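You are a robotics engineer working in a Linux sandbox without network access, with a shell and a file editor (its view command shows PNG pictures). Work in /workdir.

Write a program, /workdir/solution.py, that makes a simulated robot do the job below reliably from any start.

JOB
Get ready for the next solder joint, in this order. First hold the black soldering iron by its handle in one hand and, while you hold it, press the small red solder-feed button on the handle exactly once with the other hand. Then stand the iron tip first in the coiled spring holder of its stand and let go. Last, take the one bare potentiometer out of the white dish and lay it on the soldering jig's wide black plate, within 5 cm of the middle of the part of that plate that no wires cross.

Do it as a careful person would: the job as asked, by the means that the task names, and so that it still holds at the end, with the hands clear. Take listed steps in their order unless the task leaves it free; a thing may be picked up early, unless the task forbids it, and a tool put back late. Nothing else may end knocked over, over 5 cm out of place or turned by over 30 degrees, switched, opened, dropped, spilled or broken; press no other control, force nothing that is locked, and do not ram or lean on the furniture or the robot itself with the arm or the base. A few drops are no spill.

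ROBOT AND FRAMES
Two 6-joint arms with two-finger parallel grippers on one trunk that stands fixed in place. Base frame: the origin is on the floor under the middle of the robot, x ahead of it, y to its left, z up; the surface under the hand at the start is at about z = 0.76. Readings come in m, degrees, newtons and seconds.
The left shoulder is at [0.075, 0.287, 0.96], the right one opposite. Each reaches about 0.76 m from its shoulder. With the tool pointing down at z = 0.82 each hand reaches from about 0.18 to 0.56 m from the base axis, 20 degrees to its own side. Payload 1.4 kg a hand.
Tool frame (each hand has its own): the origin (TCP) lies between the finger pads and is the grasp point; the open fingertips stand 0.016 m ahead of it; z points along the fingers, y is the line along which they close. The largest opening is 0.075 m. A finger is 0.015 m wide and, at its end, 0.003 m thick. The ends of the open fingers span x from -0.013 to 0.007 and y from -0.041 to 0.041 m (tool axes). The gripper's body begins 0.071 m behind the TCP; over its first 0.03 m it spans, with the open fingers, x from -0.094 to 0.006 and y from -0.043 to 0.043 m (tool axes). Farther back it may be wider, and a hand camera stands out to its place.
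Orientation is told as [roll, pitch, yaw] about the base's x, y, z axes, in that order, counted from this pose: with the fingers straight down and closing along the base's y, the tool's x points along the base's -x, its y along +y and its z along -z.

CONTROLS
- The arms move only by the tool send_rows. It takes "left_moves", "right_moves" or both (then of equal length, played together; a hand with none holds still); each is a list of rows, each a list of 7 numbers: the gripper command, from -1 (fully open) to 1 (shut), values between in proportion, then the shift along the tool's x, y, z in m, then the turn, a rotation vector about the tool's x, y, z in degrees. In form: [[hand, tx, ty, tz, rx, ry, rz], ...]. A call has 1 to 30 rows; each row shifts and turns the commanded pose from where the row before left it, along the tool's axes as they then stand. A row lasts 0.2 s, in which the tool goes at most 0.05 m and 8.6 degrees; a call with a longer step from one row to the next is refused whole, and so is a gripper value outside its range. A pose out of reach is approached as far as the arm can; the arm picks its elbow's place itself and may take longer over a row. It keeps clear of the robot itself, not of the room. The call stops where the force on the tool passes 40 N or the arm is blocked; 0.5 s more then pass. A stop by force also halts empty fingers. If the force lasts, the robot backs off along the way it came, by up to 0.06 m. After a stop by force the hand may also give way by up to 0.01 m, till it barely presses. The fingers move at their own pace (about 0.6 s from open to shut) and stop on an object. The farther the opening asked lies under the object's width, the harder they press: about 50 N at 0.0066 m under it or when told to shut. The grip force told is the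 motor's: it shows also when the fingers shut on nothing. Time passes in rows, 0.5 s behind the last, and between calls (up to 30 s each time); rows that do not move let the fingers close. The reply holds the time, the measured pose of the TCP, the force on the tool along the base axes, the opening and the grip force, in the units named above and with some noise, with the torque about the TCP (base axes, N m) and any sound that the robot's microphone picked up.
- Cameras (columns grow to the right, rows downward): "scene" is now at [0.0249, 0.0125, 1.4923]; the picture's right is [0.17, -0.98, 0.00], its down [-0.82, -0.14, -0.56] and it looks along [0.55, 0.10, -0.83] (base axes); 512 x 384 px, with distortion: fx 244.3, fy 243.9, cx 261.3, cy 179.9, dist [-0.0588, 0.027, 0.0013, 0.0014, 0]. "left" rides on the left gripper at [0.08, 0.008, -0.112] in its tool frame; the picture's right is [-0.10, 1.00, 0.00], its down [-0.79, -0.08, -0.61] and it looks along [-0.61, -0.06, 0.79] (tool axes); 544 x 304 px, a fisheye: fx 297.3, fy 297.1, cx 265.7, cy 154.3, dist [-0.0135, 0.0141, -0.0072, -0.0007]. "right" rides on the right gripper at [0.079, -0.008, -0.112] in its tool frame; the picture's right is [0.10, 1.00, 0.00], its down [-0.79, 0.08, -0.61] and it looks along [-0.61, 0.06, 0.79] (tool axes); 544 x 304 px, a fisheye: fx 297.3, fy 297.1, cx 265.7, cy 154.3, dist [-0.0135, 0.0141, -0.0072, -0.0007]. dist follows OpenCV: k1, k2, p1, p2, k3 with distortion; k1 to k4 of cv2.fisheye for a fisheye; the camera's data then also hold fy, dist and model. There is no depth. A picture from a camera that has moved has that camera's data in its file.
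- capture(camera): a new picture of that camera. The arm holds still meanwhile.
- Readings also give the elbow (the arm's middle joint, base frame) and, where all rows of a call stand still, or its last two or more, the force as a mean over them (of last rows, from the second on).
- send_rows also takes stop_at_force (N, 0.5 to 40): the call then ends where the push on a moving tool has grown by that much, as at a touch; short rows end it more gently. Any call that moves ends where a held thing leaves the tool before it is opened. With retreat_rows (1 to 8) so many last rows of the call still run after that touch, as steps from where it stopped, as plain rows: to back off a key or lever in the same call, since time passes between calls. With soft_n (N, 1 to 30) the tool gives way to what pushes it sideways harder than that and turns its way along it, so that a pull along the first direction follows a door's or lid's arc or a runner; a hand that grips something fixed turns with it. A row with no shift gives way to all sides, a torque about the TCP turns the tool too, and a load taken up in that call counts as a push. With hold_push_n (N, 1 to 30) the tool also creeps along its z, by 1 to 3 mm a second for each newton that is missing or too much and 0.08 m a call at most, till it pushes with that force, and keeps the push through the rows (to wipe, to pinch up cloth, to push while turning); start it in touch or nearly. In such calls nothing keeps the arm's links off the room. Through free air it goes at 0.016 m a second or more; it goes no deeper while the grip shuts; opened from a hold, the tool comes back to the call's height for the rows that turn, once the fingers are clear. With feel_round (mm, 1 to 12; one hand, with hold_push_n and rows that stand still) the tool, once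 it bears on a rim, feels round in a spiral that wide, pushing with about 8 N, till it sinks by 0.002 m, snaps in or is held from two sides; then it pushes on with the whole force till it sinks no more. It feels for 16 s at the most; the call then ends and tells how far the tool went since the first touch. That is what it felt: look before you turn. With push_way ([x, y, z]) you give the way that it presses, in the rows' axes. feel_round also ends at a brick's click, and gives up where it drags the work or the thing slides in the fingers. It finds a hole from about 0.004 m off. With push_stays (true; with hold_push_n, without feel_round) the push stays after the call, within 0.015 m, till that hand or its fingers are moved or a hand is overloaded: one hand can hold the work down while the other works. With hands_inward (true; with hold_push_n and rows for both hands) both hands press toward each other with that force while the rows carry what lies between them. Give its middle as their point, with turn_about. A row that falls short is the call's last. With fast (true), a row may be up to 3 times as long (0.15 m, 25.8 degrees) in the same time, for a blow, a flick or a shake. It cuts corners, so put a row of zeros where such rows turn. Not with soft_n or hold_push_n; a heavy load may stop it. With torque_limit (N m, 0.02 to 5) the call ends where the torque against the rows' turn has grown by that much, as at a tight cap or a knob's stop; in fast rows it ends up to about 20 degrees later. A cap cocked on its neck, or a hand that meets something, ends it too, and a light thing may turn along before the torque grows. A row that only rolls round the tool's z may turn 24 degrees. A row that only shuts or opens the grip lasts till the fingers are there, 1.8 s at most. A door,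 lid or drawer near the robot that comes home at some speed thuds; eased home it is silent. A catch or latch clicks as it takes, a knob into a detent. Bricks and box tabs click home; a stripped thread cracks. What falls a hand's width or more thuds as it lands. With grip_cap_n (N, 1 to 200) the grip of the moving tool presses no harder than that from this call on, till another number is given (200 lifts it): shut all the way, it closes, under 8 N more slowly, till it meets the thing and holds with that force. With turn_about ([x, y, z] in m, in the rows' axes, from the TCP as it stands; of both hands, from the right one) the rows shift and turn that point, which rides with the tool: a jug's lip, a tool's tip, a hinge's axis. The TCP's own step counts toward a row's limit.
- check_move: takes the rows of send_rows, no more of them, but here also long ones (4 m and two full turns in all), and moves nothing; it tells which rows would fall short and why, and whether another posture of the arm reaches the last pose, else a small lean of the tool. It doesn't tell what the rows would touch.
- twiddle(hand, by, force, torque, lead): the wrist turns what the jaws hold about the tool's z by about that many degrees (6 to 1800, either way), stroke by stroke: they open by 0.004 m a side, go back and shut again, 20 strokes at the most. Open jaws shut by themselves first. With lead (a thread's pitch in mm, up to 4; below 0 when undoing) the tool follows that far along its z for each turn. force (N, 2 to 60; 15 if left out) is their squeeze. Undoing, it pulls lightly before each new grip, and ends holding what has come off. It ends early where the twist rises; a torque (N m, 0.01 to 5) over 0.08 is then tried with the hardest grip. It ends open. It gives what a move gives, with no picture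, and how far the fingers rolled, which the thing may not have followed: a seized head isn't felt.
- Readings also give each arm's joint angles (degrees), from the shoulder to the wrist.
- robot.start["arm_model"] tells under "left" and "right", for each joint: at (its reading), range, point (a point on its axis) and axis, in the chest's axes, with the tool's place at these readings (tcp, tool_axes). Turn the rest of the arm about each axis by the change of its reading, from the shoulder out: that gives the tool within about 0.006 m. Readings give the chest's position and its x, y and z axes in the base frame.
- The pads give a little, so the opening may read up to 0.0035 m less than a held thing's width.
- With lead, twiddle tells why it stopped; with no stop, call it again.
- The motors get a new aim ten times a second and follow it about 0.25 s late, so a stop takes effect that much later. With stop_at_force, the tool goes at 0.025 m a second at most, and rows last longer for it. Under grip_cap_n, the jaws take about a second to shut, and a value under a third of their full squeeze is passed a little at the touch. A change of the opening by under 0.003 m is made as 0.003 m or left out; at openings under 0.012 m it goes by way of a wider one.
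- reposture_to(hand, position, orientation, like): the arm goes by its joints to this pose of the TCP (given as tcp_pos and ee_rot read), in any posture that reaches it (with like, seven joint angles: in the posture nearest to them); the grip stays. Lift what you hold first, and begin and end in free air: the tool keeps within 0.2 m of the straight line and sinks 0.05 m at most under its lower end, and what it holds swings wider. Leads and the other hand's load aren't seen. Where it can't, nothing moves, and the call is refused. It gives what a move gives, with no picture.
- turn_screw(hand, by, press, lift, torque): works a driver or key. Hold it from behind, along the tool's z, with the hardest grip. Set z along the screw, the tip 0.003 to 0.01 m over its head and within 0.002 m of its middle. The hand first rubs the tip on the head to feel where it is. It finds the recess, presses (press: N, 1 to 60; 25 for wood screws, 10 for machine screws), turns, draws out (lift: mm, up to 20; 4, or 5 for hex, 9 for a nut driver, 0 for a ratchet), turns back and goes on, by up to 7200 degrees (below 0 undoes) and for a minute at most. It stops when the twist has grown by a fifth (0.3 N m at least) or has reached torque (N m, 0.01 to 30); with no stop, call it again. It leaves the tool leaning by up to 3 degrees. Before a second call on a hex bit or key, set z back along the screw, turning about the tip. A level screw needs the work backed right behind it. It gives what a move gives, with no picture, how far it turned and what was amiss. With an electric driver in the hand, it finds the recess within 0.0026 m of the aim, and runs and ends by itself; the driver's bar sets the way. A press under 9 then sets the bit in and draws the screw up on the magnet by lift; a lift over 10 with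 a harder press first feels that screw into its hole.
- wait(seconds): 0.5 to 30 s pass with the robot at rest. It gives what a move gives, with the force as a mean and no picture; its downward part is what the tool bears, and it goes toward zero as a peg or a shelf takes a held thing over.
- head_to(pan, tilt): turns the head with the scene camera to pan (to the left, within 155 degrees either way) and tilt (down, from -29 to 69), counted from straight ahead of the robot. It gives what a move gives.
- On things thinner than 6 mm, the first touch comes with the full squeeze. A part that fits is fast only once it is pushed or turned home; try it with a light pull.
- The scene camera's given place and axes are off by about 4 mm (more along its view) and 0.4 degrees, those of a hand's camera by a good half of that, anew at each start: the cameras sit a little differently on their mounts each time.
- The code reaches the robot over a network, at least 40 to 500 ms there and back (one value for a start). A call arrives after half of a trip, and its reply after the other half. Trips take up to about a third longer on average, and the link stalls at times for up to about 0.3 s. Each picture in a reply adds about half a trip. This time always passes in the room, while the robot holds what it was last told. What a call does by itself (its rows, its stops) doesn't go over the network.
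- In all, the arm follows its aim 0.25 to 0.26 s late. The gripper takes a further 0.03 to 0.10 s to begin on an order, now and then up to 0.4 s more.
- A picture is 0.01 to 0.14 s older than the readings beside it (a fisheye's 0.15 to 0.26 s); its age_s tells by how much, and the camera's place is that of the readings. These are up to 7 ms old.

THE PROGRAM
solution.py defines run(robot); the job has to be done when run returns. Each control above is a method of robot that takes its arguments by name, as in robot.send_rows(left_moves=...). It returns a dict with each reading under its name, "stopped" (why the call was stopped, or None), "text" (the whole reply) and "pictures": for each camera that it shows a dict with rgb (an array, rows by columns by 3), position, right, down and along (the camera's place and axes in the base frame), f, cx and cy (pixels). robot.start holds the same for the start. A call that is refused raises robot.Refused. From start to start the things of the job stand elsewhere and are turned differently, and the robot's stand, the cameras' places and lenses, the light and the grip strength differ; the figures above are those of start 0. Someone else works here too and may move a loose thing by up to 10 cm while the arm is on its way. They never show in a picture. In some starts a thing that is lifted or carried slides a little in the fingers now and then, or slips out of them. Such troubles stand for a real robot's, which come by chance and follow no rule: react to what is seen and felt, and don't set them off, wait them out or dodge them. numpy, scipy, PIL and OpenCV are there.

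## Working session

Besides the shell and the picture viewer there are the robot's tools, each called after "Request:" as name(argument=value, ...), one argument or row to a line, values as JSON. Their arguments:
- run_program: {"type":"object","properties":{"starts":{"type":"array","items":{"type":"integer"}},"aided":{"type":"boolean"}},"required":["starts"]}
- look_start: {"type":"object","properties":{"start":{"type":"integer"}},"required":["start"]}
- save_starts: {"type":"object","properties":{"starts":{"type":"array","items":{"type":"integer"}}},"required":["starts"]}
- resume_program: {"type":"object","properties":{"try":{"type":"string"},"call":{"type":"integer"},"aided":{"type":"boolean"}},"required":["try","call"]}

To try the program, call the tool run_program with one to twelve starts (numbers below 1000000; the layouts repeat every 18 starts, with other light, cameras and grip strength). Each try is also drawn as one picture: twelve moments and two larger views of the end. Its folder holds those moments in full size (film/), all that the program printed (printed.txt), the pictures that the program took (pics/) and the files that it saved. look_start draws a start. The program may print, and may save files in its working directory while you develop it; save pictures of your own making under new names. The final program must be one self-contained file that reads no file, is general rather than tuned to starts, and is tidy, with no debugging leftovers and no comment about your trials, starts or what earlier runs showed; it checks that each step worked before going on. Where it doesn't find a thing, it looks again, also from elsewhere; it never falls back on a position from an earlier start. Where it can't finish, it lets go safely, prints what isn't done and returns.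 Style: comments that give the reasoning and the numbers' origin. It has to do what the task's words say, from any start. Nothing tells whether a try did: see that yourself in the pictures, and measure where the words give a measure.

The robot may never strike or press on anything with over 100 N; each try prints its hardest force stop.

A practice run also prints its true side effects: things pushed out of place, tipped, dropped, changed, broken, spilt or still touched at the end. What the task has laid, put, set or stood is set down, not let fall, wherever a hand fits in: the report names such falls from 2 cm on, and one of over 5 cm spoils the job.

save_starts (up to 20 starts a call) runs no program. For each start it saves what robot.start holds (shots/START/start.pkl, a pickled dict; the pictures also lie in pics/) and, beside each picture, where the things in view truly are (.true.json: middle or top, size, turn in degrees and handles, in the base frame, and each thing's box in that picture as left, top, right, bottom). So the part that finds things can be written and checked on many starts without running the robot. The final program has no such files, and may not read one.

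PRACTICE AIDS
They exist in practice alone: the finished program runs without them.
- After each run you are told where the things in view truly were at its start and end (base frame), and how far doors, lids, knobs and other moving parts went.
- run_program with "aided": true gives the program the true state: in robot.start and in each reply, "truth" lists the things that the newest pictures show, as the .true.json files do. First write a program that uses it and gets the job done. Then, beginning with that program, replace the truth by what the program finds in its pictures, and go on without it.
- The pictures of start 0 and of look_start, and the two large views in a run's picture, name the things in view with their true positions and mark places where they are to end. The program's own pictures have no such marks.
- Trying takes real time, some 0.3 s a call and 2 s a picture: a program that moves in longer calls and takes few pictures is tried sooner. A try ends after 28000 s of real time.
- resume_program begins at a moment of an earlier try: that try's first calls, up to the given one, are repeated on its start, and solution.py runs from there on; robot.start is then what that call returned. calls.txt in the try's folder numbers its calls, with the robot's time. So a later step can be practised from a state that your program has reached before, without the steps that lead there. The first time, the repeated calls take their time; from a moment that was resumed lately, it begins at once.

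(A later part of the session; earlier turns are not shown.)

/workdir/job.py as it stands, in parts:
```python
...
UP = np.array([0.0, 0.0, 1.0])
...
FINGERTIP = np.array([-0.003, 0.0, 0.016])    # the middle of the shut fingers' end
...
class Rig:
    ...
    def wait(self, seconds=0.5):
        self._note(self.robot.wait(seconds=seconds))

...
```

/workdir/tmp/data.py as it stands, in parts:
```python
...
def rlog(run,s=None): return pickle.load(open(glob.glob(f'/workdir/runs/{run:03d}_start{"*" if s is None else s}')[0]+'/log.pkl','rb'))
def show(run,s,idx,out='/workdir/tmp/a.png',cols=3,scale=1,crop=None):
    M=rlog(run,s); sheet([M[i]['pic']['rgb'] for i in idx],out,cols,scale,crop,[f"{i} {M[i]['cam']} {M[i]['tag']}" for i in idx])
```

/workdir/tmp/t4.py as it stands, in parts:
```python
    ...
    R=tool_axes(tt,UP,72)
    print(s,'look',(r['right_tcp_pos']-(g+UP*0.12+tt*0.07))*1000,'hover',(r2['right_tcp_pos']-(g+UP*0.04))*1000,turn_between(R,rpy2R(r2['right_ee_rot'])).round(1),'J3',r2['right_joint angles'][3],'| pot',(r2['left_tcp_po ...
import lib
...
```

```bash
cd /workdir; cat src/d_job.py; cat solution.py; cat tmp/data.py
```

```text
# --------------------------------------------------------------------------------- job

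# The iron is held behind its button, so that the other hand gets at that. The fingers lean 67
# degrees off the tip, the camera on the tip's side: only so can the wrist later stand it up.
HOLD_BEHIND = 0.035
HOLD_ANGLE = 67


def lying_iron_axes(degrees):
    return tool_axes(level(degrees), UP, HOLD_ANGLE)


def holds_iron(rig):
    return 0.015 < rig.right.gap < 0.032    # handle and hose are 0.025 wide


def need_iron_in_hand(rig):
    if not holds_iron(rig):
        raise Trouble("the iron is not in the hand")


def survey(rig, find, what, *arms):
    """Find something with the head, from other angles too, with these arms out of the way."""
    rig.park(*arms)
    for pan, tilt in ((0, 55), (-20, 60), (20, 60), (0, 45)):
        rig.head_to(pan, tilt)
        found = find(rig.look())
        if found is not None:
            return found
    raise Trouble(f"the head doesn't see {what}")


def iron_on_bench(picture):
    for button, degrees in find_irons(bench_view(picture, IRON_Z + BUTTON_OVER_AXIS, 0.002)):
        if button[1] < 0.2:    # within the right arm's reach
            return button, degrees
    return None


def iron_below(rig, button, degrees, slack):
    """Find the iron again with the right hand's camera, near where it should be."""
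    view = TopView(rig.look(rig.right), button, slack + 0.03, IRON_Z + BUTTON_OVER_AXIS, 0.001)
    for place, found in find_irons(view, degrees + np.arange(-60.0, 60.0, 1.0)):
        if np.linalg.norm(place - button) < slack:
            return place, found
    raise Trouble("the iron is no longer where it was")


def pick_iron(rig):
    hand = rig.right
    button, degrees = survey(rig, iron_on_bench, "the iron", rig.left, rig.right)
    log("head iron", button, degrees)

    def over(height, ahead=0.0):
        """The pose over the grasp; the jaws turn the iron a little if the wrist can't."""
        # Handle and feed hose together have their middle 0.003 left of the button.
        tcp = (flat(button) + (ahead - HOLD_BEHIND) * level(degrees) + 0.003 * level(degrees + 90)
               + UP * (BENCH_Z + 0.018 + height))
        return easiest([(abs(turn) / 2, (tcp, lying_iron_axes(degrees + turn)))
                        for turn in range(-20, 21, 4)], hand.strain)

    hand.set_opening(0.055)
    rig.swing({hand: over(0.11, 0.05)})
    button, degrees = iron_below(rig, button, degrees, 0.13)
    log("look iron", button, degrees)
    for _ in range(4):
        aim = button
        rig.move(hand, *over(0.045))
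        button, degrees = iron_below(rig, button, degrees, 0.06)
        log("hover iron", button, degrees)
        if np.linalg.norm(button - aim) < 0.015:
            break
    rig.place(hand, *over(0.035))
    # The hand's true height is up to 0.01 off its reading, so the fingertips feel for the bench.
    rig.touch_down(hand, BENCH_Z - 0.005)
    log("touch", hand.tcp)
    if hand.tcp[2] > BENCH_Z + 0.032:
        raise Trouble("the fingers met something above the bench")
    ahead, off = iron_in_hand(rig)
    log("before grip", ahead, off)
    if abs(ahead[0] - HOLD_BEHIND) > 0.012 or abs(off - 0.003) > 0.013:
        raise Trouble("the handle is not between the fingers")
    rig.fingers(hand, 0.0)
    log("gap", hand.gap)
    need_iron_in_hand(rig)


def button_in_hand(rig):
    """The button as the right hand's camera sees it: (its pixels, its place in tool axes)."""
    hand = rig.right
    picture = rig.look(hand)
    c, s, _ = level(HOLD_ANGLE)
    ahead, above = hand.axes @ [s, 0, c], hand.axes @ [c, 0, -s]
    # With the fingertips on the bench the button's top lies 0.006 over the TCP.
    expected = hand.tcp + HOLD_BEHIND * ahead + 0.006 * above
    mask = red_spot(picture, expected, 90)
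    if mask is None:
        raise Trouble("the right hand doesn't see the button")
    ray = picture.ray(pixels_of(mask).mean(0))
    button = picture.place + ray * ((expected - picture.place) @ above) / (ray @ above)
    return mask, (button - hand.tcp) @ hand.axes


def iron_in_hand(rig):
    mask, button = button_in_hand(rig)
    c, s, _ = level(HOLD_ANGLE)
    return [button @ [s, 0, c]], button[1]


def press_button(rig):
    holder, presser = rig.right, rig.left
    start = holder.tcp

    def presser_axes(degrees):
        """Shut fingers from the tip's side, their 0.015 wide end across the iron.

        At 50 degrees off upright they clear both the barrel and the right hand's camera.
        """
        left, fingers = level(degrees + 90), -(level(degrees) * np.sin(np.radians(50))
                                               + UP * np.cos(np.radians(50)))
        return np.column_stack([left, np.cross(fingers, left), fingers])

    def strain(option):
        tcp, degrees = option
        return (holder.strain((tcp, lying_iron_axes(degrees)))
                + presser.strain((tcp + 0.06 * level(degrees) + UP * 0.03, presser_axes(degrees)),
                                 (tcp + 0.10 * level(degrees) + UP * 0.08, presser_axes(degrees))))

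    # The iron stays low and over the clear place where it lay, in case it slips. At 0.87 the
    # left hand passes over the coil.
    tcp, degrees = easiest([(15 * np.hypot(x - 0.02, y) + abs(degrees - 95) / 30,
                             (flat(start) + [x, y, 0.87], degrees))
                            for x in (0.02, 0.06) for y in (0.0, 0.04, 0.08, 0.12)
                            for degrees in (80, 95, 110)], strain)
    log("press at", tcp, degrees, strain((tcp, degrees)))
    rig.rise(holder, 0.85)
    rig.move(holder, tcp, lying_iron_axes(degrees))
    need_iron_in_hand(rig)

    whole, in_hand = button_in_hand(rig)
    button, ahead, axes = holder.tcp + holder.axes @ in_hand, level(degrees), presser_axes(degrees)
    log("in hand", in_hand, "button", button)

    def tip_at(point):
        return point - axes @ FINGERTIP

    def aim_again():
        """The left camera gives the line to the button; how far along it is kept as it was."""
        picture = rig.look(presser)
        mask = red_spot(picture, button, 70)
        if mask is None:
            raise Trouble("the left hand doesn't see the button")
        ray = picture.ray(pixels_of(mask).mean(0))
        return picture.place + ray * (ray @ (button - picture.place)), ray

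    presser.set_opening(0.0)
    rig.swing({presser: (tip_at(button + 0.09 * ahead + 0.075 * UP), axes)})
    rig.move(presser, tip_at(button + 0.05 * ahead + 0.045 * UP), axes)
    button, ray = aim_again()
    log("left sees", button, ray)
    # The right camera looks squarely at the button. The fingertip creeps along the left
    # camera's line till it hides the button's front from there: that gives the missing depth.
    button = button - 0.014 * ray
    rows = np.flatnonzero(whole.any(1))
    for _ in range(10):
        rig.place(presser, tip_at(button + 0.018 * UP), axes)
        need_iron_in_hand(rig)
        button, ray = aim_again()
        picture = rig.look(holder)
        red = redness(cv2.GaussianBlur(picture.rgb, (0, 0), 0.8)) > 0.2
        hidden = (whole & ~red).sum(1) > 0.4 * whole.sum(1)
        share = hidden[rows].mean()
        tip = presser.tcp + presser.axes @ FINGERTIP
        log("hover", (tip - button) * 1000, "share", share)
        if share > 0.15:
            # The fingertip's middle lies 0.003 behind the edge that hides the button.
            tip_ahead = BUTTON_LENGTH * (0.5 - share) + 0.003
            button = button + ray * ((tip - button) @ ahead - tip_ahead) / (ray @ ahead)
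            if share < 0.85:
                break
        else:
            button = button + 0.008 * ray
    else:
        raise Trouble("the fingertip didn't come over the button")
    rig.place(presser, tip_at(button + 0.012 * UP), axes)
    log("final", button, presser.tcp + presser.axes @ FINGERTIP)
    rig.debug("over button")

    # Down in short steps till the click, which comes at 1.2 of the 2 mm and takes about 3 N.
    # The wrists give 5 mm for each newton, and as the left one does, its fingertip would slide
    # toward the holding fingers: so once it is in touch the steps slant the other way.
    rig.clicks, steps = 0, []
    while not rig.clicks and len(steps) < 11 and presser.tcp[2] > tip_at(button)[2] - 0.02:
        steps.append(0.006 * (-UP if len(steps) < 3 else 0.35 * ahead - UP))
        rig.nudge(presser, axes, steps[-1:])
        log("down", len(steps), presser.tcp + presser.axes @ FINGERTIP, holder.tcp, rig.clicks)
    # One step more takes it to its stop. Then straight back the way it came, and away.
    more = [steps[-1], np.zeros(3), np.zeros(3)] if rig.clicks else []
    back = -np.sum(steps + more, 0) / 3
    rig.nudge(presser, axes, more + [back] * 3 + [0.02 * (UP + ahead)] * 3)
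    log("clicks", rig.clicks)
    if not rig.clicks:
        raise Trouble("the button didn't click")


def stand_iron(rig):
    hand, eye = rig.right, rig.left
    need_iron_in_hand(rig)
    _, in_hand = button_in_hand(rig)
    c, s, _ = level(HOLD_ANGLE)
    tip = in_hand - BUTTON_OVER_AXIS * np.array([c, 0, -s]) + TIP_AHEAD * np.array([s, 0, c])
    mouth = survey(rig, lambda picture: find_mouth(bench_view(picture, MOUTH_Z, 0.002)),
                   "the coil", eye)

    def tip_over(height, axes):
        return mouth + UP * height - axes @ tip, axes

    axes = easiest([(abs(degrees - 45) / 20, tool_axes(-UP, -level(degrees), HOLD_ANGLE))
                    for degrees in range(15, 80, 10)],
                   lambda axes: hand.strain(tip_over(-COIL_DEPTH, axes), tip_over(0.03, axes)))

    # The left camera watches from the side, at a wide angle to the head's line of sight.
    def watching(degrees, distance, lean):
        eye_axes = tool_axes(-level(degrees), UP, 90 + lean)
        sight = level(degrees) * np.cos(np.radians(28)) - UP * np.sin(np.radians(28))
        return mouth - distance * sight - eye_axes @ [0.08, 0.008, -0.112], eye_axes

    from_head = heading(mouth)
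    post = easiest([(abs(turn - 70) / 15 + (distance - 0.25) * 15,
                     watching(from_head - turn, distance, 33))
                    for turn in (40, 50, 60, 70) for distance in (0.25, 0.3, 0.35, 0.4)], eye.strain)
    log("post", post[0], eye.solve(post), hand.solve(tip_over(0.03, axes)), hand.solve(tip_over(-COIL_DEPTH, axes)))
    eye.set_opening(FULL_OPENING)
    rig.swing({eye: post})

    def view_of_mouth(arm):
        picture = rig.look(arm)
        seen = find_mouth(TopView(picture, mouth, 0.09, MOUTH_Z, 0.001))
        if seen is None or (arm is None and np.linalg.norm(seen - mouth) > 0.02):
            raise Trouble("the coil is no longer where it was")
        # The mouth is what both cameras see: it takes out the error of each one's direction.
        picture.anchor(seen, mouth)
        return picture

    empty = [view_of_mouth(arm) for arm in (eye, None)]

    def measure(height):
        """Where the iron's axis passes the mouth, its lean, and the tip's height."""
        sights = [sight_iron(before, view_of_mouth(arm), mouth, height, -hand.axes[:, 1])
                  for before, arm in zip(empty, (eye, None))]
        across, offsets, leans, heights, matches = (np.array(v) for v in zip(*sights))
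        offset, lean = (np.r_[np.linalg.solve(across[:, :2], v), 0] for v in (offsets, leans))
        # An iron that stands beyond the mouth looks higher than it is; its nut is what counts.
        sight = mouth - eye.tcp - eye.axes @ [0.08, 0.008, -0.112]
        beyond = (offset + lean * (height + 0.07)) @ flat(sight) / (flat(sight) @ flat(sight))
        height = heights[0] + beyond * sight[2]
        log("measure", offset * 1000, np.degrees(lean), height, "match", matches, heights)
        rig.debug("measure", mouth)
        return offset, lean, height

    # Turn the iron upright where it is, high enough for the tip to pass over everything.
    rig.rise(hand, 0.93)
    rig.swing({hand: (flat(hand.tcp + tip_over(0, axes)[0]) / 2 + UP * tip_over(0.05, axes)[0][2], axes)})
    rig.move(hand, *tip_over(0.05, axes))
    height = 0.025
    rig.place(hand, *tip_over(height, axes))
    for _ in range(4):
        need_iron_in_hand(rig)
        offset, lean, height = measure(height)
        if np.linalg.norm(offset) < 0.003 and np.linalg.norm(lean) < 0.09:
            break
        # Right the iron about its tip, and bring that over the mouth.
        now = hand.tcp + hand.axes @ tip
        axes = cv2.Rodrigues(np.cross(lean, UP) * 0.7)[0] @ hand.axes
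        rig.place(hand, now - offset - lean * height + UP * (0.02 - height) - axes @ tip, axes)
        height = 0.02
    along = unit(UP + lean)
    rig.glide(hand, hand.tcp - along * (height + 0.025), step=0.004, stop_at_force=10)
    offset, lean, height = measure(-0.025)
    rest = hand.tcp[2] - height - COIL_DEPTH
    rig.move(hand, hand.tcp - offset)
    rig.touch_down(hand, rest - 0.012)
    log("short of the floor by", hand.tcp[2] - rest)
    measure(hand.tcp[2] - rest - COIL_DEPTH)
    rig.fingers(hand, FULL_OPENING)
    rig.move(hand, hand.tcp - 0.08 * hand.axes[:, 2])
    measure(-COIL_DEPTH)
    rig.park(hand)


def pot_axes(degrees, lean, place):
    """Fingers down, the camera toward a heading, leaning away from the left shoulder."""
    return turned(np.cross(place - [0.06, 0.3, 0], UP), lean) @ tool_axes(level(degrees), UP, 90)


def move_pot(rig):
    hand = rig.left

    def dish_and_pot(picture):
        dish = find_dish(bench_view(picture, DISH_Z + 0.008, 0.003))
        pot = dish and find_pot_in_dish(picture, dish)
        return None if pot is None else (dish, pot)

    dish, pot = survey(rig, dish_and_pot, "the potentiometer in its dish", rig.left, rig.right)
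    goal = survey(rig, find_plate, "the jig's plate")
    log("head", dish, pot, goal)

    def easy_axes(place, heights):
        return easiest([(lean / 8, pot_axes(90, lean, place)) for lean in range(0, 41, 5)],
                       lambda axes: hand.strain(*[(place + UP * h, axes) for h in heights]))

    axes = easy_axes(pot, (0.0, 0.09))
    hand.set_opening(0.06)
    rig.swing({hand: (pot + UP * 0.09 + 0.015 * level(90), axes)})
    picture = rig.look(hand)
    dish = find_dish(TopView(picture, dish[0], 0.2, DISH_Z + 0.008, 0.003))
    pot = dish and find_pot_in_dish(picture, dish)
    log("look", dish, pot)
    if pot is None:
        raise Trouble("the left hand doesn't see the potentiometer in its dish")
    axes = easy_axes(pot, (0.0, 0.04))
    hand.set_opening(0.045)
    rig.move(hand, pot + UP * 0.035, axes)
    near = [p for p, _ in find_specks(TopView(rig.look(hand), pot, 0.05, POT_Z, 0.001)) if np.linalg.norm(p - pot) < 0.025]
    log("hover", near)
    if not near:
        raise Trouble("the potentiometer is no longer where it was")
    pot = near[0]
    hand.set_opening(0.036)
    rig.place(hand, pot + UP * 0.03, axes)
    rig.touch_down(hand, DISH_Z - 0.003)
    log("touch", hand.tcp)
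    rig.look(hand)
    rig.fingers(hand, 0.0)
    log("gap", hand.gap)
    rig.rise(hand, hand.tcp[2] + 0.045)
    rig.look(hand)
    rig.move(hand, flat(goal) + UP * hand.tcp[2], easy_axes(goal, (0.015, 0.05)))
    rig.touch_down(hand, PLATE_Z - 0.003)
    log("plate touch", hand.tcp, hand.gap)
    rig.fingers(hand, 0.035)
    rig.rise(hand, hand.tcp[2] + 0.05)
    rig.look(hand)
    rig.park(hand)
    rig.look()


def run(robot):
    rig = Rig(robot)
    try:
        pick_iron(rig)
        press_button(rig)
        stand_iron(rig)
    except Trouble as trouble:
        print("TROUBLE", trouble)
        return
    try:
        move_pot(rig)
    except Trouble as trouble:
        print("TROUBLE", trouble)
# dev wrapper: runs job.py with logging
import sys, pickle, traceback; sys.path.insert(0,'/workdir')
import numpy as np, job
np.set_printoptions(precision=4,suppress=True,linewidth=200)
class Spy:
    def __init__(s,robot): s._r=robot; s.start=robot.start; s.Refused=robot.Refused; s.last=robot.start; s.log=[]; s.truth=None; s.n=0; s.out=open('dev.txt','w'); s.npic=0
    def __getattr__(s,name):
        def call(**kw):
            r=getattr(s._r,name)(**kw); s.n+=1
            if name=='capture':
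                c=kw['camera']; s.truth=r.get('truth')
                s.log.append(dict(cam=c,pic=r['pictures'][c],read={k:v for k,v in s.last.items() if k not in('pictures','arm_model','truth','text')},truth=s.truth,call=s.n,tag=''))
            else:
                s.last=r
                x=[l for l in r['text'].split('\n') if 'heard' in l]
                if x or r['stopped']: s.say('  *',r['stopped'] or '',x)
            return r
        return call
    def say(s,*a):
        print(f'[c{s.n} p{len(s.log)-1} t{s.last["clock"]}]',*[f'{v:.4g}' if isinstance(v,float) else v for v in a],file=s.out,flush=True)
        if s.log and not s.log[-1]['tag']: s.log[-1]['tag']=str(a[0])
def run(robot):
    spy=Spy(robot); job.log=spy.say; job.print=spy.say
    def debug(rig,tag,*a):
        T={t['name']:t for t in reversed(spy.truth or [])}
        if 'soldering iron' in T and 'solder feed button' in T and 'spring holder' in T and tag=='measure':
            i,u=T['soldering iron'],T['solder feed button']; n=-job.unit(u['axis']); B=np.array(u['centre'])-0.011*n; t=B-np.array(i['handles'][0]); t=job.unit(t-n*(t@n))
            M=np.array(T['spring holder']['top'])+[0.002,0.001,0.065]; tip=B+0.114*t
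            spy.say('   true ',((B+t*(M[2]-B[2])/t[2])-M)*1000,np.degrees(job.flat(t/t[2])),tip[2]-M[2])
    job.Rig.debug=debug
    try: job.run(spy)
    except Exception: spy.say(traceback.format_exc()); print('CRASH')
    finally: pickle.dump(spy.log,open('log.pkl','wb'))
import sys,json,pickle,glob; sys.path.insert(0,'/workdir')
from job import *
from tools import sheet
np.set_printoptions(precision=3,suppress=True,linewidth=170)
SS=[1,2,3,4,5,6,7,9,11,13,15,17]
L={s:pickle.load(open(f'/workdir/runs/008_start{s}/log.pkl','rb')) for s in SS}
def T(s):
    t=json.load(open(f'/workdir/shots/{s%18}/pics/000_scene.true.json')); t=t['things'] if isinstance(t,dict) else t
    d={}
    for x in t: d.setdefault(x['name'],x)
    h=np.array(d['spring holder']['top'])
    return dict(hold=h,mouth=h+[0,0,0.065],pot=h+[-0.044,0.402,-0.004],plate=h+[-0.184,0.211,0.002],dish=h+[-0.044,0.425,0],btn=np.array(d['solder feed button']['centre']),yaw=d['soldering iron']['yaw'])
def load(path):
    d=json.load(open(path[:-4]+'.json')); d['rgb']=cv2.imread(path)[...,::-1].copy(); return Picture(d)
def pics(run,s=None):
    d=glob.glob(f'/workdir/runs/{run:03d}_start{"*" if s is None else s}')[0]
    return sorted(glob.glob(d+'/pics/*.png'))
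def u8(a): return np.clip(a,0,255).astype(np.uint8)
from lib import rpy2R
def P(e):
    pic=Picture(e['pic']); h=e['cam']
    if h!='scene': pic.hide_hand(np.array(e['read'][h+'_tcp_pos']),rpy2R(e['read'][h+'_ee_rot']),e['read'][h+'_finger_gap'])
    return pic
def rlog(run,s=None): return pickle.load(open(glob.glob(f'/workdir/runs/{run:03d}_start{"*" if s is None else s}')[0]+'/log.pkl','rb'))
def show(run,s,idx,out='/workdir/tmp/a.png',cols=3,scale=1,crop=None):
    M=rlog(run,s); sheet([M[i]['pic']['rgb'] for i in idx],out,cols,scale,crop,[f"{i} {M[i]['cam']} {M[i]['tag']}" for i in idx])
```

```bash
cd /workdir; sed 's/stopped in row.*was asked.*got/force stop/' runs/011_start0/dev.txt; ls runs/011_start0 runs/011_start0/film
```

```text
[c3 p0 t4.8] head iron [ 0.3551 -0.2017  0.784 ] 107.6
[c7 p2 t10.7] look iron [ 0.3594 -0.2075  0.784 ] 109.7
[c11 p4 t15.0] hover iron [ 0.3539 -0.2113  0.784 ] 111.5
[c13 p4 t20.6]   * force stop []
[c14 p4 t22.4]   * force stop []
[c14 p4 t22.4] touch [ 0.3667 -0.2435  0.7738]
[c17 p6 t24.3] before grip [np.float64(0.03771637982245739)] -0.001733
[c18 p6 t26.7] gap 0.0251
[c18 p6 t26.7] press at [ 0.3891 -0.2432  0.87  ] 95 0
[c23 p8 t32.0] in hand [0.038  0.0035 0.0096] button [ 0.3903 -0.2044  0.8763]
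[c28 p10 t41.7] left sees [ 0.3923 -0.2111  0.8871] [ 0.4661 -0.7127 -0.5243]
[c36 p14 t49.3] hover [ 3.7145 -0.4727 19.4715] share 0
[c44 p18 t56.6] hover [ 0.6156 -1.4609 18.6781] share 0.4375
[c45 p18 t58.2] final [ 0.3929 -0.2121  0.8841] [ 0.3922 -0.2113  0.8957]
[c46 p18 t59.4] down 1 [ 0.3945 -0.2123  0.8944] [ 0.3903 -0.2437  0.8711] 0
[c47 p18 t60.5] down 2 [ 0.3941 -0.2136  0.8895] [ 0.3904 -0.2437  0.8711] 0
[c48 p18 t61.6] down 3 [ 0.3951 -0.2154  0.8881] [ 0.3907 -0.2438  0.8711] 0
[c49 p18 t62.7]   *  ['heard: click']
[c49 p18 t62.7] down 4 [ 0.3962 -0.2166  0.8872] [ 0.3907 -0.2436  0.8708] 1
[c50 p18 t65.4]   *  ['heard: click']
[c50 p18 t65.4] clicks 2
[c55 p21 t74.0] post [0.4917 0.0057 0.9325] [ 31.3741  39.1393  65.6397  45.7808  74.3684 -25.5287] [ 12.0196  17.9903  96.6681   2.1736  59.9258 -14.2241] [ 12.0184  25.8316 109.8005 -18.7976  59.9264 -14.2246]
[c69 p27 t96.3] measure [-6.4569  8.5403  0.    ] [ 4.8079 -1.8541  0.    ] 0.001339 match [0.8788 0.9704] [-0.0008  0.0255]
[c69 p27 t96.3]    true  [-7.5701  6.2302  0.    ] [ 3.4021 -2.5118  0.    ] 0.0082
[c75 p30 t101.9] measure [-2.4613  4.0224  0.    ] [ 3.8327 -4.9933  0.    ] -0.001618 match [0.7067 0.9476] [0.0011 0.0371]
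[c75 p30 t101.9]    true  [-1.4478 -1.111   0.    ] [ 0.4627 -1.2456  0.    ] 0.02414
[c81 p33 t107.5] measure [ 4.8903 -6.5883  0.    ] [-1.5597  0.7095  0.    ] -0.001364 match [0.4159 0.889 ] [0.0018 0.0445]
[c81 p33 t107.5]    true  [  4.1758 -10.3078   0.    ] [-2.6755  2.5641  0.    ] 0.04824
[c86 p36 t112.2] measure [ 3.8667 -3.0708  0.    ] [-2.2215  1.7163  0.    ] 0.01262 match [0.2725 0.8562] [0.0129 0.0482]
[c86 p36 t112.2]    true  [ 3.9936 -6.0915  0.    ] [-2.6103  2.5015  0.    ] 0.07023
[c93 p39 t121.2] measure [-4.7917  8.7264  0.    ] [ 1.0756 -1.4847  0.    ] 0.002895 match [0.55   0.8385] [-0.0017  0.0035]
[c93 p39 t121.2]    true  [-1.5796  1.3963  0.    ] [-1.8098  1.7106  0.    ] 0.04011
[c95 p39 t128.8] short of the floor by -0.005005
[c99 p42 t130.7] measure [1.3094 4.4198 0.    ] [ 0.8427 -2.095   0.    ] -0.04318 match [0.894  0.7975] [-0.045  -0.0447]
[c99 p42 t130.7]    true  [0.4234 0.2559 0.    ] [-0.6793 -0.1521  0.    ] -0.03588
[c104 p44 t137.3] TROUBLE the coil is no longer where it was
runs/011_start0:
calls.txt
dev.txt
film
film.png
log.pkl
pics
printed.txt
solution.py

runs/011_start0/film:
00_0s.png
01_11s.png
02_28s.png
03_44s.png
04_54s.png
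05_74s.png
06_80s.png
07_96s.png
08_103s.png
09_113s.png
10_129s.png
11_138s.png
```

```bash
cd /workdir; cat runs/011_start0/calls.txt | cut -c1-200 | sed -n 25,60p; cat tools.py
```

```text
25 39.8 s send_rows
26 40.1 s capture
27 41.7 s wait
28 42.1 s capture
29 43.6 s send_rows
30 44.7 s send_rows
31 45.1 s capture
32 46.6 s wait
33 47.1 s capture
34 47.7 s capture
35 49.3 s wait
36 49.7 s capture
37 51.0 s send_rows
38 52.1 s send_rows
39 52.5 s capture
40 54.1 s wait
41 54.5 s capture
42 55.0 s capture
43 56.6 s wait
44 57.0 s capture
45 58.2 s send_rows
46 59.4 s send_rows
47 60.5 s send_rows
48 61.6 s send_rows
49 62.7 s send_rows
50 65.4 s send_rows
51 65.8 s capture
52 67.4 s wait
53 67.7 s capture
54 74.0 s send_rows
55 74.4 s capture
56 80.2 s send_rows
57 80.6 s capture
58 82.1 s wait
59 82.5 s capture
60 83.1 s capture
import numpy as np, cv2, json, pickle, glob, sys
from PIL import Image
def up(path, out, s=3, crop=None):
    im=Image.open(path).convert('RGB')
    if crop: im=im.crop(crop)
    im=im.resize((int(im.width*s),int(im.height*s)),Image.LANCZOS); im.save(out)
def sheet(paths,out,cols=3,s=1,crop=None,labels=None):
    ims=[]
    for i,p in enumerate(paths):
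        im=Image.open(p).convert('RGB') if isinstance(p,str) else Image.fromarray(p)
        if crop: im=im.crop(crop)
        if s!=1: im=im.resize((int(im.width*s),int(im.height*s)),Image.LANCZOS)
        a=np.array(im)
        if labels: cv2.putText(a,str(labels[i]),(4,16),cv2.FONT_HERSHEY_SIMPLEX,0.55,(255,255,0),1,cv2.LINE_AA)
        ims.append(Image.fromarray(a))
    w=max(i.width for i in ims);h=max(i.height for i in ims)
    rows=(len(ims)+cols-1)//cols
    S=Image.new('RGB',(w*cols,h*rows))
    for i,im in enumerate(ims): S.paste(im,((i%cols)*w,(i//cols)*h))
    S.save(out)
def runsheet(run,out,idx=None,cols=3,s=1,crop=None):
    L=pickle.load(open(glob.glob(f'/workdir/runs/{run:03d}_*')[0]+'/log.pkl','rb'))
    if idx is None: idx=range(len(L))
    sheet([L[i]['pic']['rgb'] for i in idx],out,cols,s,crop,[f"{i} {L[i]['cam']} {L[i]['tag']}" for i in idx])
def runlog(run): return pickle.load(open(glob.glob(f'/workdir/runs/{run:03d}_*')[0]+'/log.pkl','rb'))
```

```bash
cd /workdir/tmp; cat > t10.py <<'E'
from data import *
M=rlog(11)
for t in M[18]['truth']:
    if 'iron' in t['name'] or 'button' in t['name']: print(t)
show(11,0,[8,10,16,18],cols=2,scale=1.6)
E
python3 t10.py
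```

```text
{'name': 'soldering iron', 'centre': [0.389, -0.204, 0.864], 'size': [0.227, 0.029, 0.021], 'yaw': 94.0, 'tilt': 3, 'foot_top_z': [0.85, 0.879], 'handles': [[0.396, -0.244, 0.866]]}
{'name': 'solder feed button', 'centre': [0.394, -0.203, 0.876], 'handles': [[0.394, -0.203, 0.878]], 'moves': 'slides', 'axis': [-0.04, -0.03, -1.0], 'now': -0.0, 'shut_open': [0.0, 0.002]}
{'name': 'iron stand', 'centre': [0.563, -0.095, 0.804], 'size': [0.093, 0.135, 0.088], 'yaw': -132.0, 'tilt': 0, 'foot_top_z': [0.76, 0.848]}
```

View /workdir/tmp/a.png

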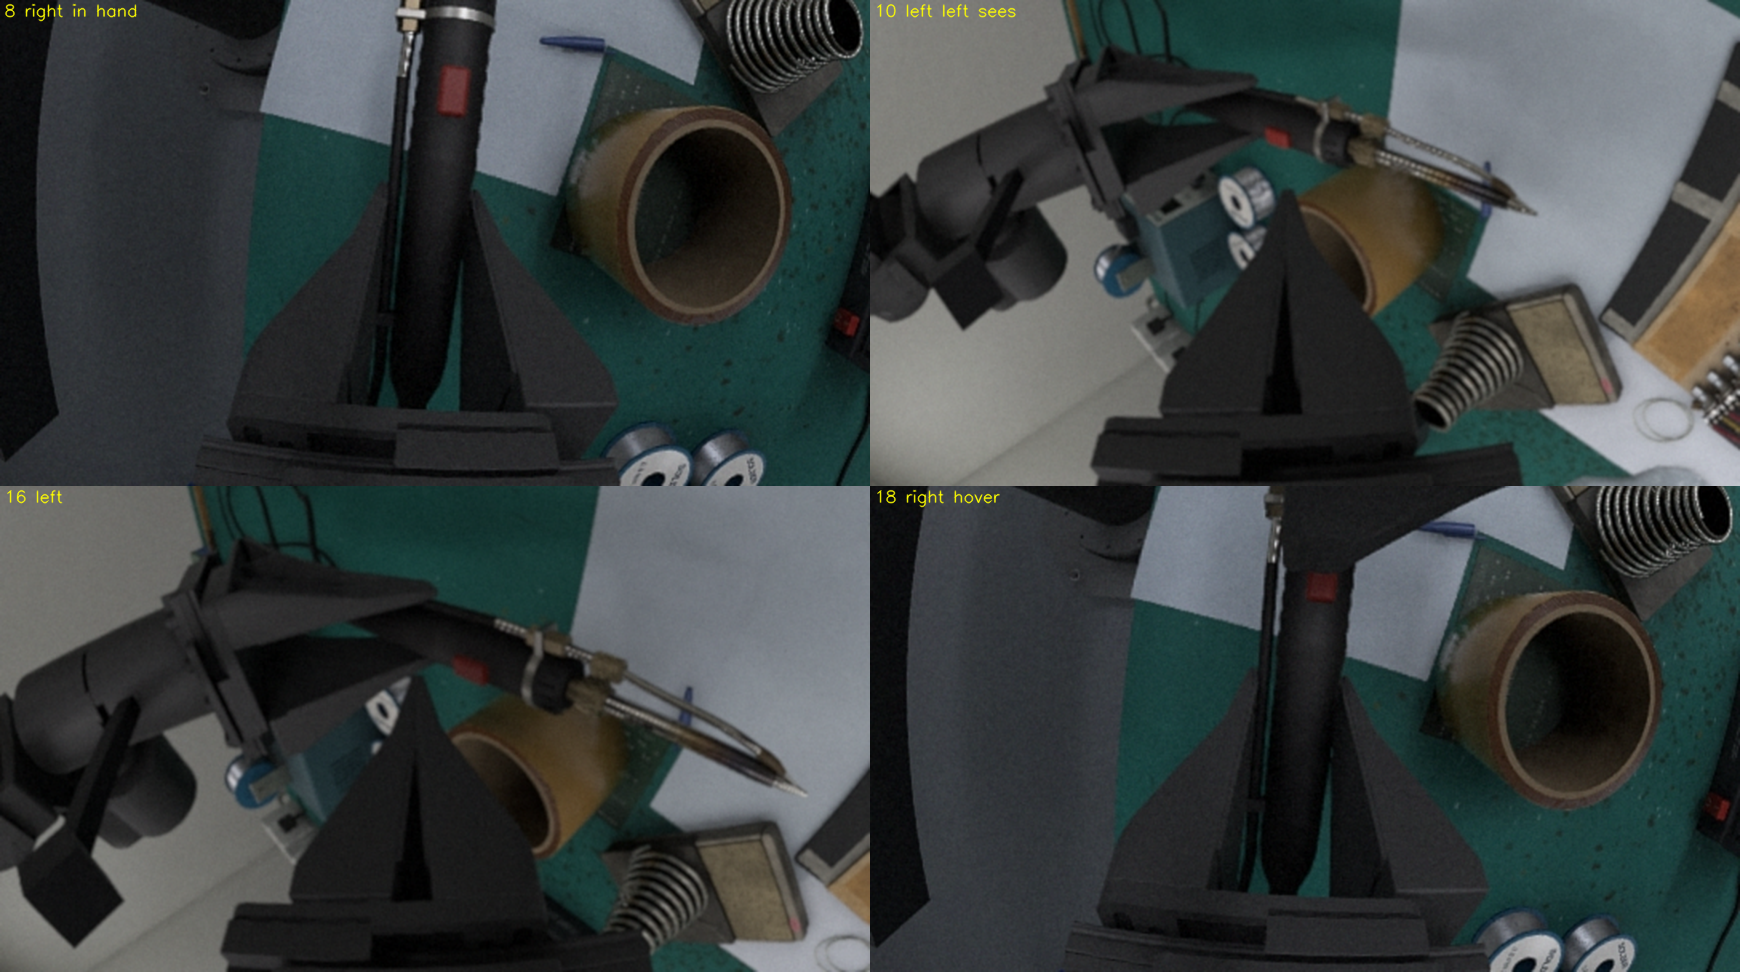

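```bash
cd /workdir; cp solution.py tmp/wrapper.py; cat > solution.py <<'E'
import sys, pickle; sys.path.insert(0,'/workdir')
import numpy as np, job
from job import *
from scipy.spatial.transform import Rotation
np.set_printoptions(precision=4,suppress=True,linewidth=200)
def AX(r,h): return Rotation.from_euler("xyz", r[h+"_ee_rot"], degrees=True).as_matrix() @ np.diag([-1.0, 1.0, -1.0])
def run(robot):
    out=open('dev.txt','w'); log=[]
    r=robot.wait(seconds=0.5); A=AX(r,'left')
    def rep(tag,r):
        c=robot.capture(camera='right'); t={x['name']:x for x in c['truth']}
        b=t.get('solder feed button',{})
        log.append(dict(cam='right',pic=c['pictures']['right'],read={k:v for k,v in r.items() if k not in('pictures','arm_model','truth','text')},truth=c['truth'],tag=tag))
        print(tag,np.array(r['left_tcp_pos'])+AX(r,'left')@FINGERTIP,r['left_ee_rot'],r['left_wrist_force'],'R',r['right_tcp_pos'],r['right_wrist_force'],'now',b.get('now'),b.get('centre'),[l for l in r['text'].split('\n') if 'heard' in l],file=out,flush=True)
    rep('0',r)
    for k in range(12):
        r=robot.send_rows(left_moves=[[1,*map(float,(-0.003*UP)@A),0,0,0]]); rep(f'd{k}',r)
    for k in range(10):
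        r=robot.send_rows(left_moves=[[1,*map(float,(0.004*UP)@A),0,0,0]]); rep(f'u{k}',r)
    pickle.dump(log,open('log.pkl','wb'))
E
```

```text
(no output)
```

Request:
resume_program(
  try="runs/011_start0",
  call=45,
  aided=true,
)

```text
start 0: the program ran to its end; ended at 97 s after 46 calls; force stops 0; side effects: iron is still touched; feed key is still touched; picture: runs/012_start0/film.png
truly, at the start (base frame, m): soldering iron middle [0.353, -0.209, 0.771], turned 106.0 degrees; solder feed button middle [0.356, -0.208, 0.782], slid to -0.0 (shut 0.0, open 0.002); spring holder top [0.564, -0.116, 0.777], turned -90.0 degrees; jig-held potentiometer middle [0.52, 0.286, 0.773], turned -90.0 degrees; black jig plate top [0.38, 0.095, 0.779], turned -95.0 degrees; short paper sheet middle [0.387, -0.158, 0.76], its own corners [[0.311, -0.076, 0.76], [0.297, -0.216, 0.761], [0.461, -0.234, 0.76], [0.479, -0.106, 0.76]], 100% lying open; pen cap middle [0.457, -0.152, 0.763], turned 94.0 degrees; lower paper sheet middle [0.428, -0.045, 0.76], its own corners [[0.326, 0.062, 0.76], [0.305, -0.128, 0.761], [0.53, -0.154, 0.76], [0.55, 0.039, 0.76]], 100% lying open; potentiometer shaft middle [0.344, 0.036, 0.77], turned to 150.0 degrees (shut 0.0, open 300.0); jig-held potentiometer middle [0.345, 0.048, 0.772], turned -95.0 degrees; potentiometer shaft middle [0.36, 0.034, 0.77], turned to 150.0 degrees (shut 0.0, open 300.0); potentiometer shaft middle [0.375, 0.033, 0.77], turned to 150.0 degrees (shut 0.0, open 300.0); packing tape roll middle [0.513, -0.224, 0.797], turned -90.0 degrees; jig-held potentiometer middle [0.361, 0.046, 0.772], turned -95.0 degrees; potentiometer shaft middle [0.391, 0.031, 0.77], turned to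 150.0 degrees (shut 0.0, open 300.0); jig-held potentiometer middle [0.376, 0.045, 0.772], turned -95.0 degrees
truly, at the end (base frame, m): soldering iron middle [0.388, -0.203, 0.865], turned 94.0 degrees; solder feed button middle [0.392, -0.202, 0.876], slid to -0.0 (shut 0.0, open 0.002); spring holder top [0.564, -0.116, 0.777], turned -90.0 degrees; black jig plate top [0.38, 0.095, 0.779], turned -95.0 degrees; short paper sheet middle [0.387, -0.158, 0.76], its own corners [[0.311, -0.076, 0.76], [0.297, -0.216, 0.76], [0.461, -0.234, 0.76], [0.479, -0.106, 0.76]], 100% lying open; packing tape roll middle [0.513, -0.224, 0.797], turned -90.0 degrees; pen cap middle [0.457, -0.152, 0.763], turned 95.0 degrees; circuit board middle [0.517, -0.214, 0.761], turned -97.0 degrees; lower paper sheet middle [0.428, -0.045, 0.76], its own corners [[0.326, 0.062, 0.76], [0.305, -0.128, 0.761], [0.53, -0.154, 0.76], [0.55, 0.039, 0.76]], 100% lying open; tip sponge middle [0.536, -0.067, 0.769]; iron stand middle [0.563, -0.095, 0.804], turned -132.0 degrees; spare solder spool middle [0.57, -0.395, 0.775], turned -90.0 degrees; potentiometer shaft middle [0.36, 0.034, 0.77], turned to 150.0 degrees (shut 0.0, open 300.0); potentiometer shaft middle [0.344, 0.035, 0.77], turned to 150.0 degrees (shut 0.0, open 300.0); jig-held potentiometer middle [0.408, 0.042, 0.772], turned -95.0 degrees; jig-held potentiometer middle [0.423, 0.041, 0.772], turned -95.0 degrees
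truly, parts that move: solder feed button slides from 0 (shut) to 2 (open) mm: -0 at the start, -0 to 1.7 on the way, -0 at the end; potentiometer shaft turns from 0 (shut) to 300 (open) degrees: 150 at the start, 150 to 150 on the way, 150 at the end; potentiometer shaft turns from 0 (shut) to 300 (open) degrees: 150 at the start, 150 to 150 on the way, 150 at the end; potentiometer shaft turns from 0 (shut) to 300 (open) degrees: 150 at the start, 150 to 150 on the way, 150 at the end; potentiometer shaft turns from 0 (shut) to 300 (open) degrees: 150 at the start, 150 to 150 on the way, 150 at the end; lead plug turns from 0 (shut) to 100 (open) degrees: -0 at the start, -0 to -0 on the way, -0 at the end; lead plug turns from 0 (shut) to 100 (open) degrees: 0 at the start, 0 to 0 on the way, 0 at the end; lead plug turns from 0 (shut) to 100 (open) degrees: -0 at the start, -0 to -0 on the way, -0 at the end
```

```bash
cd /workdir; cat runs/012_start0/dev.txt; cd tmp; python3 -c "
from data import *
show(12,0,[0,3,5,7,9,12,14,17,20],cols=3,scale=3,crop=(200,10,380,140))"
```

```text
0 [ 0.3925 -0.2116  0.8962] [-49.8, -0.1, 5.0] [-4.9, 4.8, -0.1] R [0.3903, -0.2437, 0.8707] [1.7, 0.1, -1.1] now -0.0 [0.393, -0.203, 0.876] []
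d0 [ 0.3926 -0.2122  0.8951] [-49.8, -0.1, 5.0] [-1.4, 2.6, 0.9] R [0.3903, -0.2437, 0.8708] [1.9, -0.4, -1.5] now -0.0 [0.393, -0.203, 0.876] []
d1 [ 0.393  -0.2131  0.8936] [-49.9, -0.2, 5.0] [-5.8, 5.7, 1.0] R [0.3903, -0.2437, 0.8708] [1.8, -0.5, -2.3] now -0.0 [0.393, -0.203, 0.876] []
d2 [ 0.394  -0.2132  0.8911] [-50.0, -0.3, 5.0] [-3.2, 4.2, 1.7] R [0.3903, -0.2437, 0.8708] [2.6, -0.8, -1.6] now -0.0 [0.393, -0.203, 0.876] []
d3 [ 0.3937 -0.2141  0.8899] [-50.2, -0.4, 5.0] [3.0, -3.5, 2.2] R [0.3903, -0.2437, 0.8708] [1.6, -0.9, -1.1] now -0.0 [0.393, -0.203, 0.876] []
d4 [ 0.3951 -0.2142  0.8889] [-50.5, -0.7, 5.0] [1.2, -1.2, 3.1] R [0.3904, -0.2438, 0.8708] [2.4, -0.2, -1.8] now 0.0006 [0.393, -0.203, 0.875] []
d5 [ 0.3958 -0.2148  0.8882] [-50.8, -0.9, 5.0] [-0.3, 0.0, 4.6] R [0.3907, -0.2438, 0.8707] [1.4, -1.0, -1.5] now 0.0006 [0.394, -0.203, 0.875] []
d6 [ 0.3958 -0.2163  0.8883] [-51.2, -1.2, 5.0] [1.1, 0.7, 3.5] R [0.3909, -0.2438, 0.8707] [1.5, -0.8, -1.9] now 0.0006 [0.394, -0.203, 0.875] []
d7 [ 0.3962 -0.2172  0.887 ] [-51.5, -1.3, 4.9] [-0.1, -0.6, 3.2] R [0.3909, -0.2438, 0.8707] [2.2, -0.1, -2.4] now 0.0012 [0.394, -0.203, 0.875] ['heard: click']
d8 [ 0.3965 -0.2174  0.886 ] [-51.7, -1.4, 4.9] [-0.7, 0.9, 3.0] R [0.3909, -0.2438, 0.8703] [6.2, -1.1, -2.6] now 0.0012 [0.394, -0.204, 0.874] []
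d9 [ 0.3966 -0.2179  0.8851] [-52.0, -1.4, 4.7] [1.4, -1.8, 3.8] R [0.3911, -0.2445, 0.8703] [2.6, 0.2, -2.1] now 0.0017 [0.394, -0.204, 0.873] []
d10 [ 0.3973 -0.2201  0.8848] [-52.7, -1.8, 4.5] [1.6, -0.8, 3.4] R [0.3912, -0.2446, 0.8702] [2.7, 0.2, -2.3] now 0.0007 [0.394, -0.204, 0.874] []
d11 [ 0.3974 -0.2202  0.8843] [-52.9, -1.9, 4.5] [-0.7, 0.6, 4.7] R [0.3912, -0.2449, 0.8699] [3.3, -0.6, -2.2] now 0.0007 [0.394, -0.205, 0.873] []
u0 [ 0.3979 -0.2198  0.8848] [-52.9, -1.9, 4.5] [1.8, -1.4, 2.2] R [0.3911, -0.2449, 0.8698] [1.5, -1.1, -2.5] now 0.0006 [0.394, -0.205, 0.873] []
u1 [ 0.3967 -0.2208  0.8849] [-52.9, -1.8, 4.4] [-2.6, 2.3, 1.2] R [0.391, -0.245, 0.8698] [2.0, 0.0, -2.9] now 0.0006 [0.394, -0.205, 0.873] []
u2 [ 0.3965 -0.2202  0.885 ] [-52.7, -1.7, 4.5] [-2.7, 1.3, 1.4] R [0.3909, -0.245, 0.8696] [1.8, 1.2, -2.4] now 0.0007 [0.394, -0.205, 0.873] []
u3 [ 0.3958 -0.2197  0.8855] [-52.4, -1.4, 4.4] [-2.8, 3.4, -0.9] R [0.3904, -0.2446, 0.8699] [2.2, 0.4, -2.5] now 0.0006 [0.393, -0.204, 0.874] []
u4 [ 0.3957 -0.2188  0.8864] [-52.0, -1.1, 4.5] [-2.5, 0.6, 0.3] R [0.3898, -0.244, 0.8704] [2.3, -0.3, -3.0] now 0.0003 [0.393, -0.204, 0.875] []
u5 [ 0.3953 -0.2182  0.8871] [-51.8, -1.0, 4.5] [-1.9, 2.2, -0.2] R [0.3895, -0.2436, 0.8706] [1.8, 0.6, -1.8] now 0.0001 [0.393, -0.203, 0.875] []
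u6 [ 0.3952 -0.2177  0.8881] [-51.5, -0.8, 4.6] [-1.1, 0.3, -1.3] R [0.3891, -0.2434, 0.8708] [1.6, -0.4, -1.8] now 0.0 [0.392, -0.203, 0.876] []
u7 [ 0.3948 -0.2168  0.8883] [-51.0, -0.5, 4.7] [-3.4, 2.6, -2.6] R [0.389, -0.2431, 0.871] [1.1, -0.2, -1.4] now -0.0 [0.392, -0.202, 0.876] []
u8 [ 0.3935 -0.2164  0.8895] [-50.6, -0.2, 4.6] [-0.2, -0.3, -2.0] R [0.3889, -0.243, 0.871] [1.3, -0.1, -2.0] now -0.0 [0.392, -0.202, 0.876] []
u9 [ 0.3935 -0.2149  0.8902] [-50.2, 0.1, 4.8] [0.6, -1.9, -3.3] R [0.3888, -0.2429, 0.871] [1.5, 0.5, -3.7] now -0.0 [0.392, -0.202, 0.876] []
```

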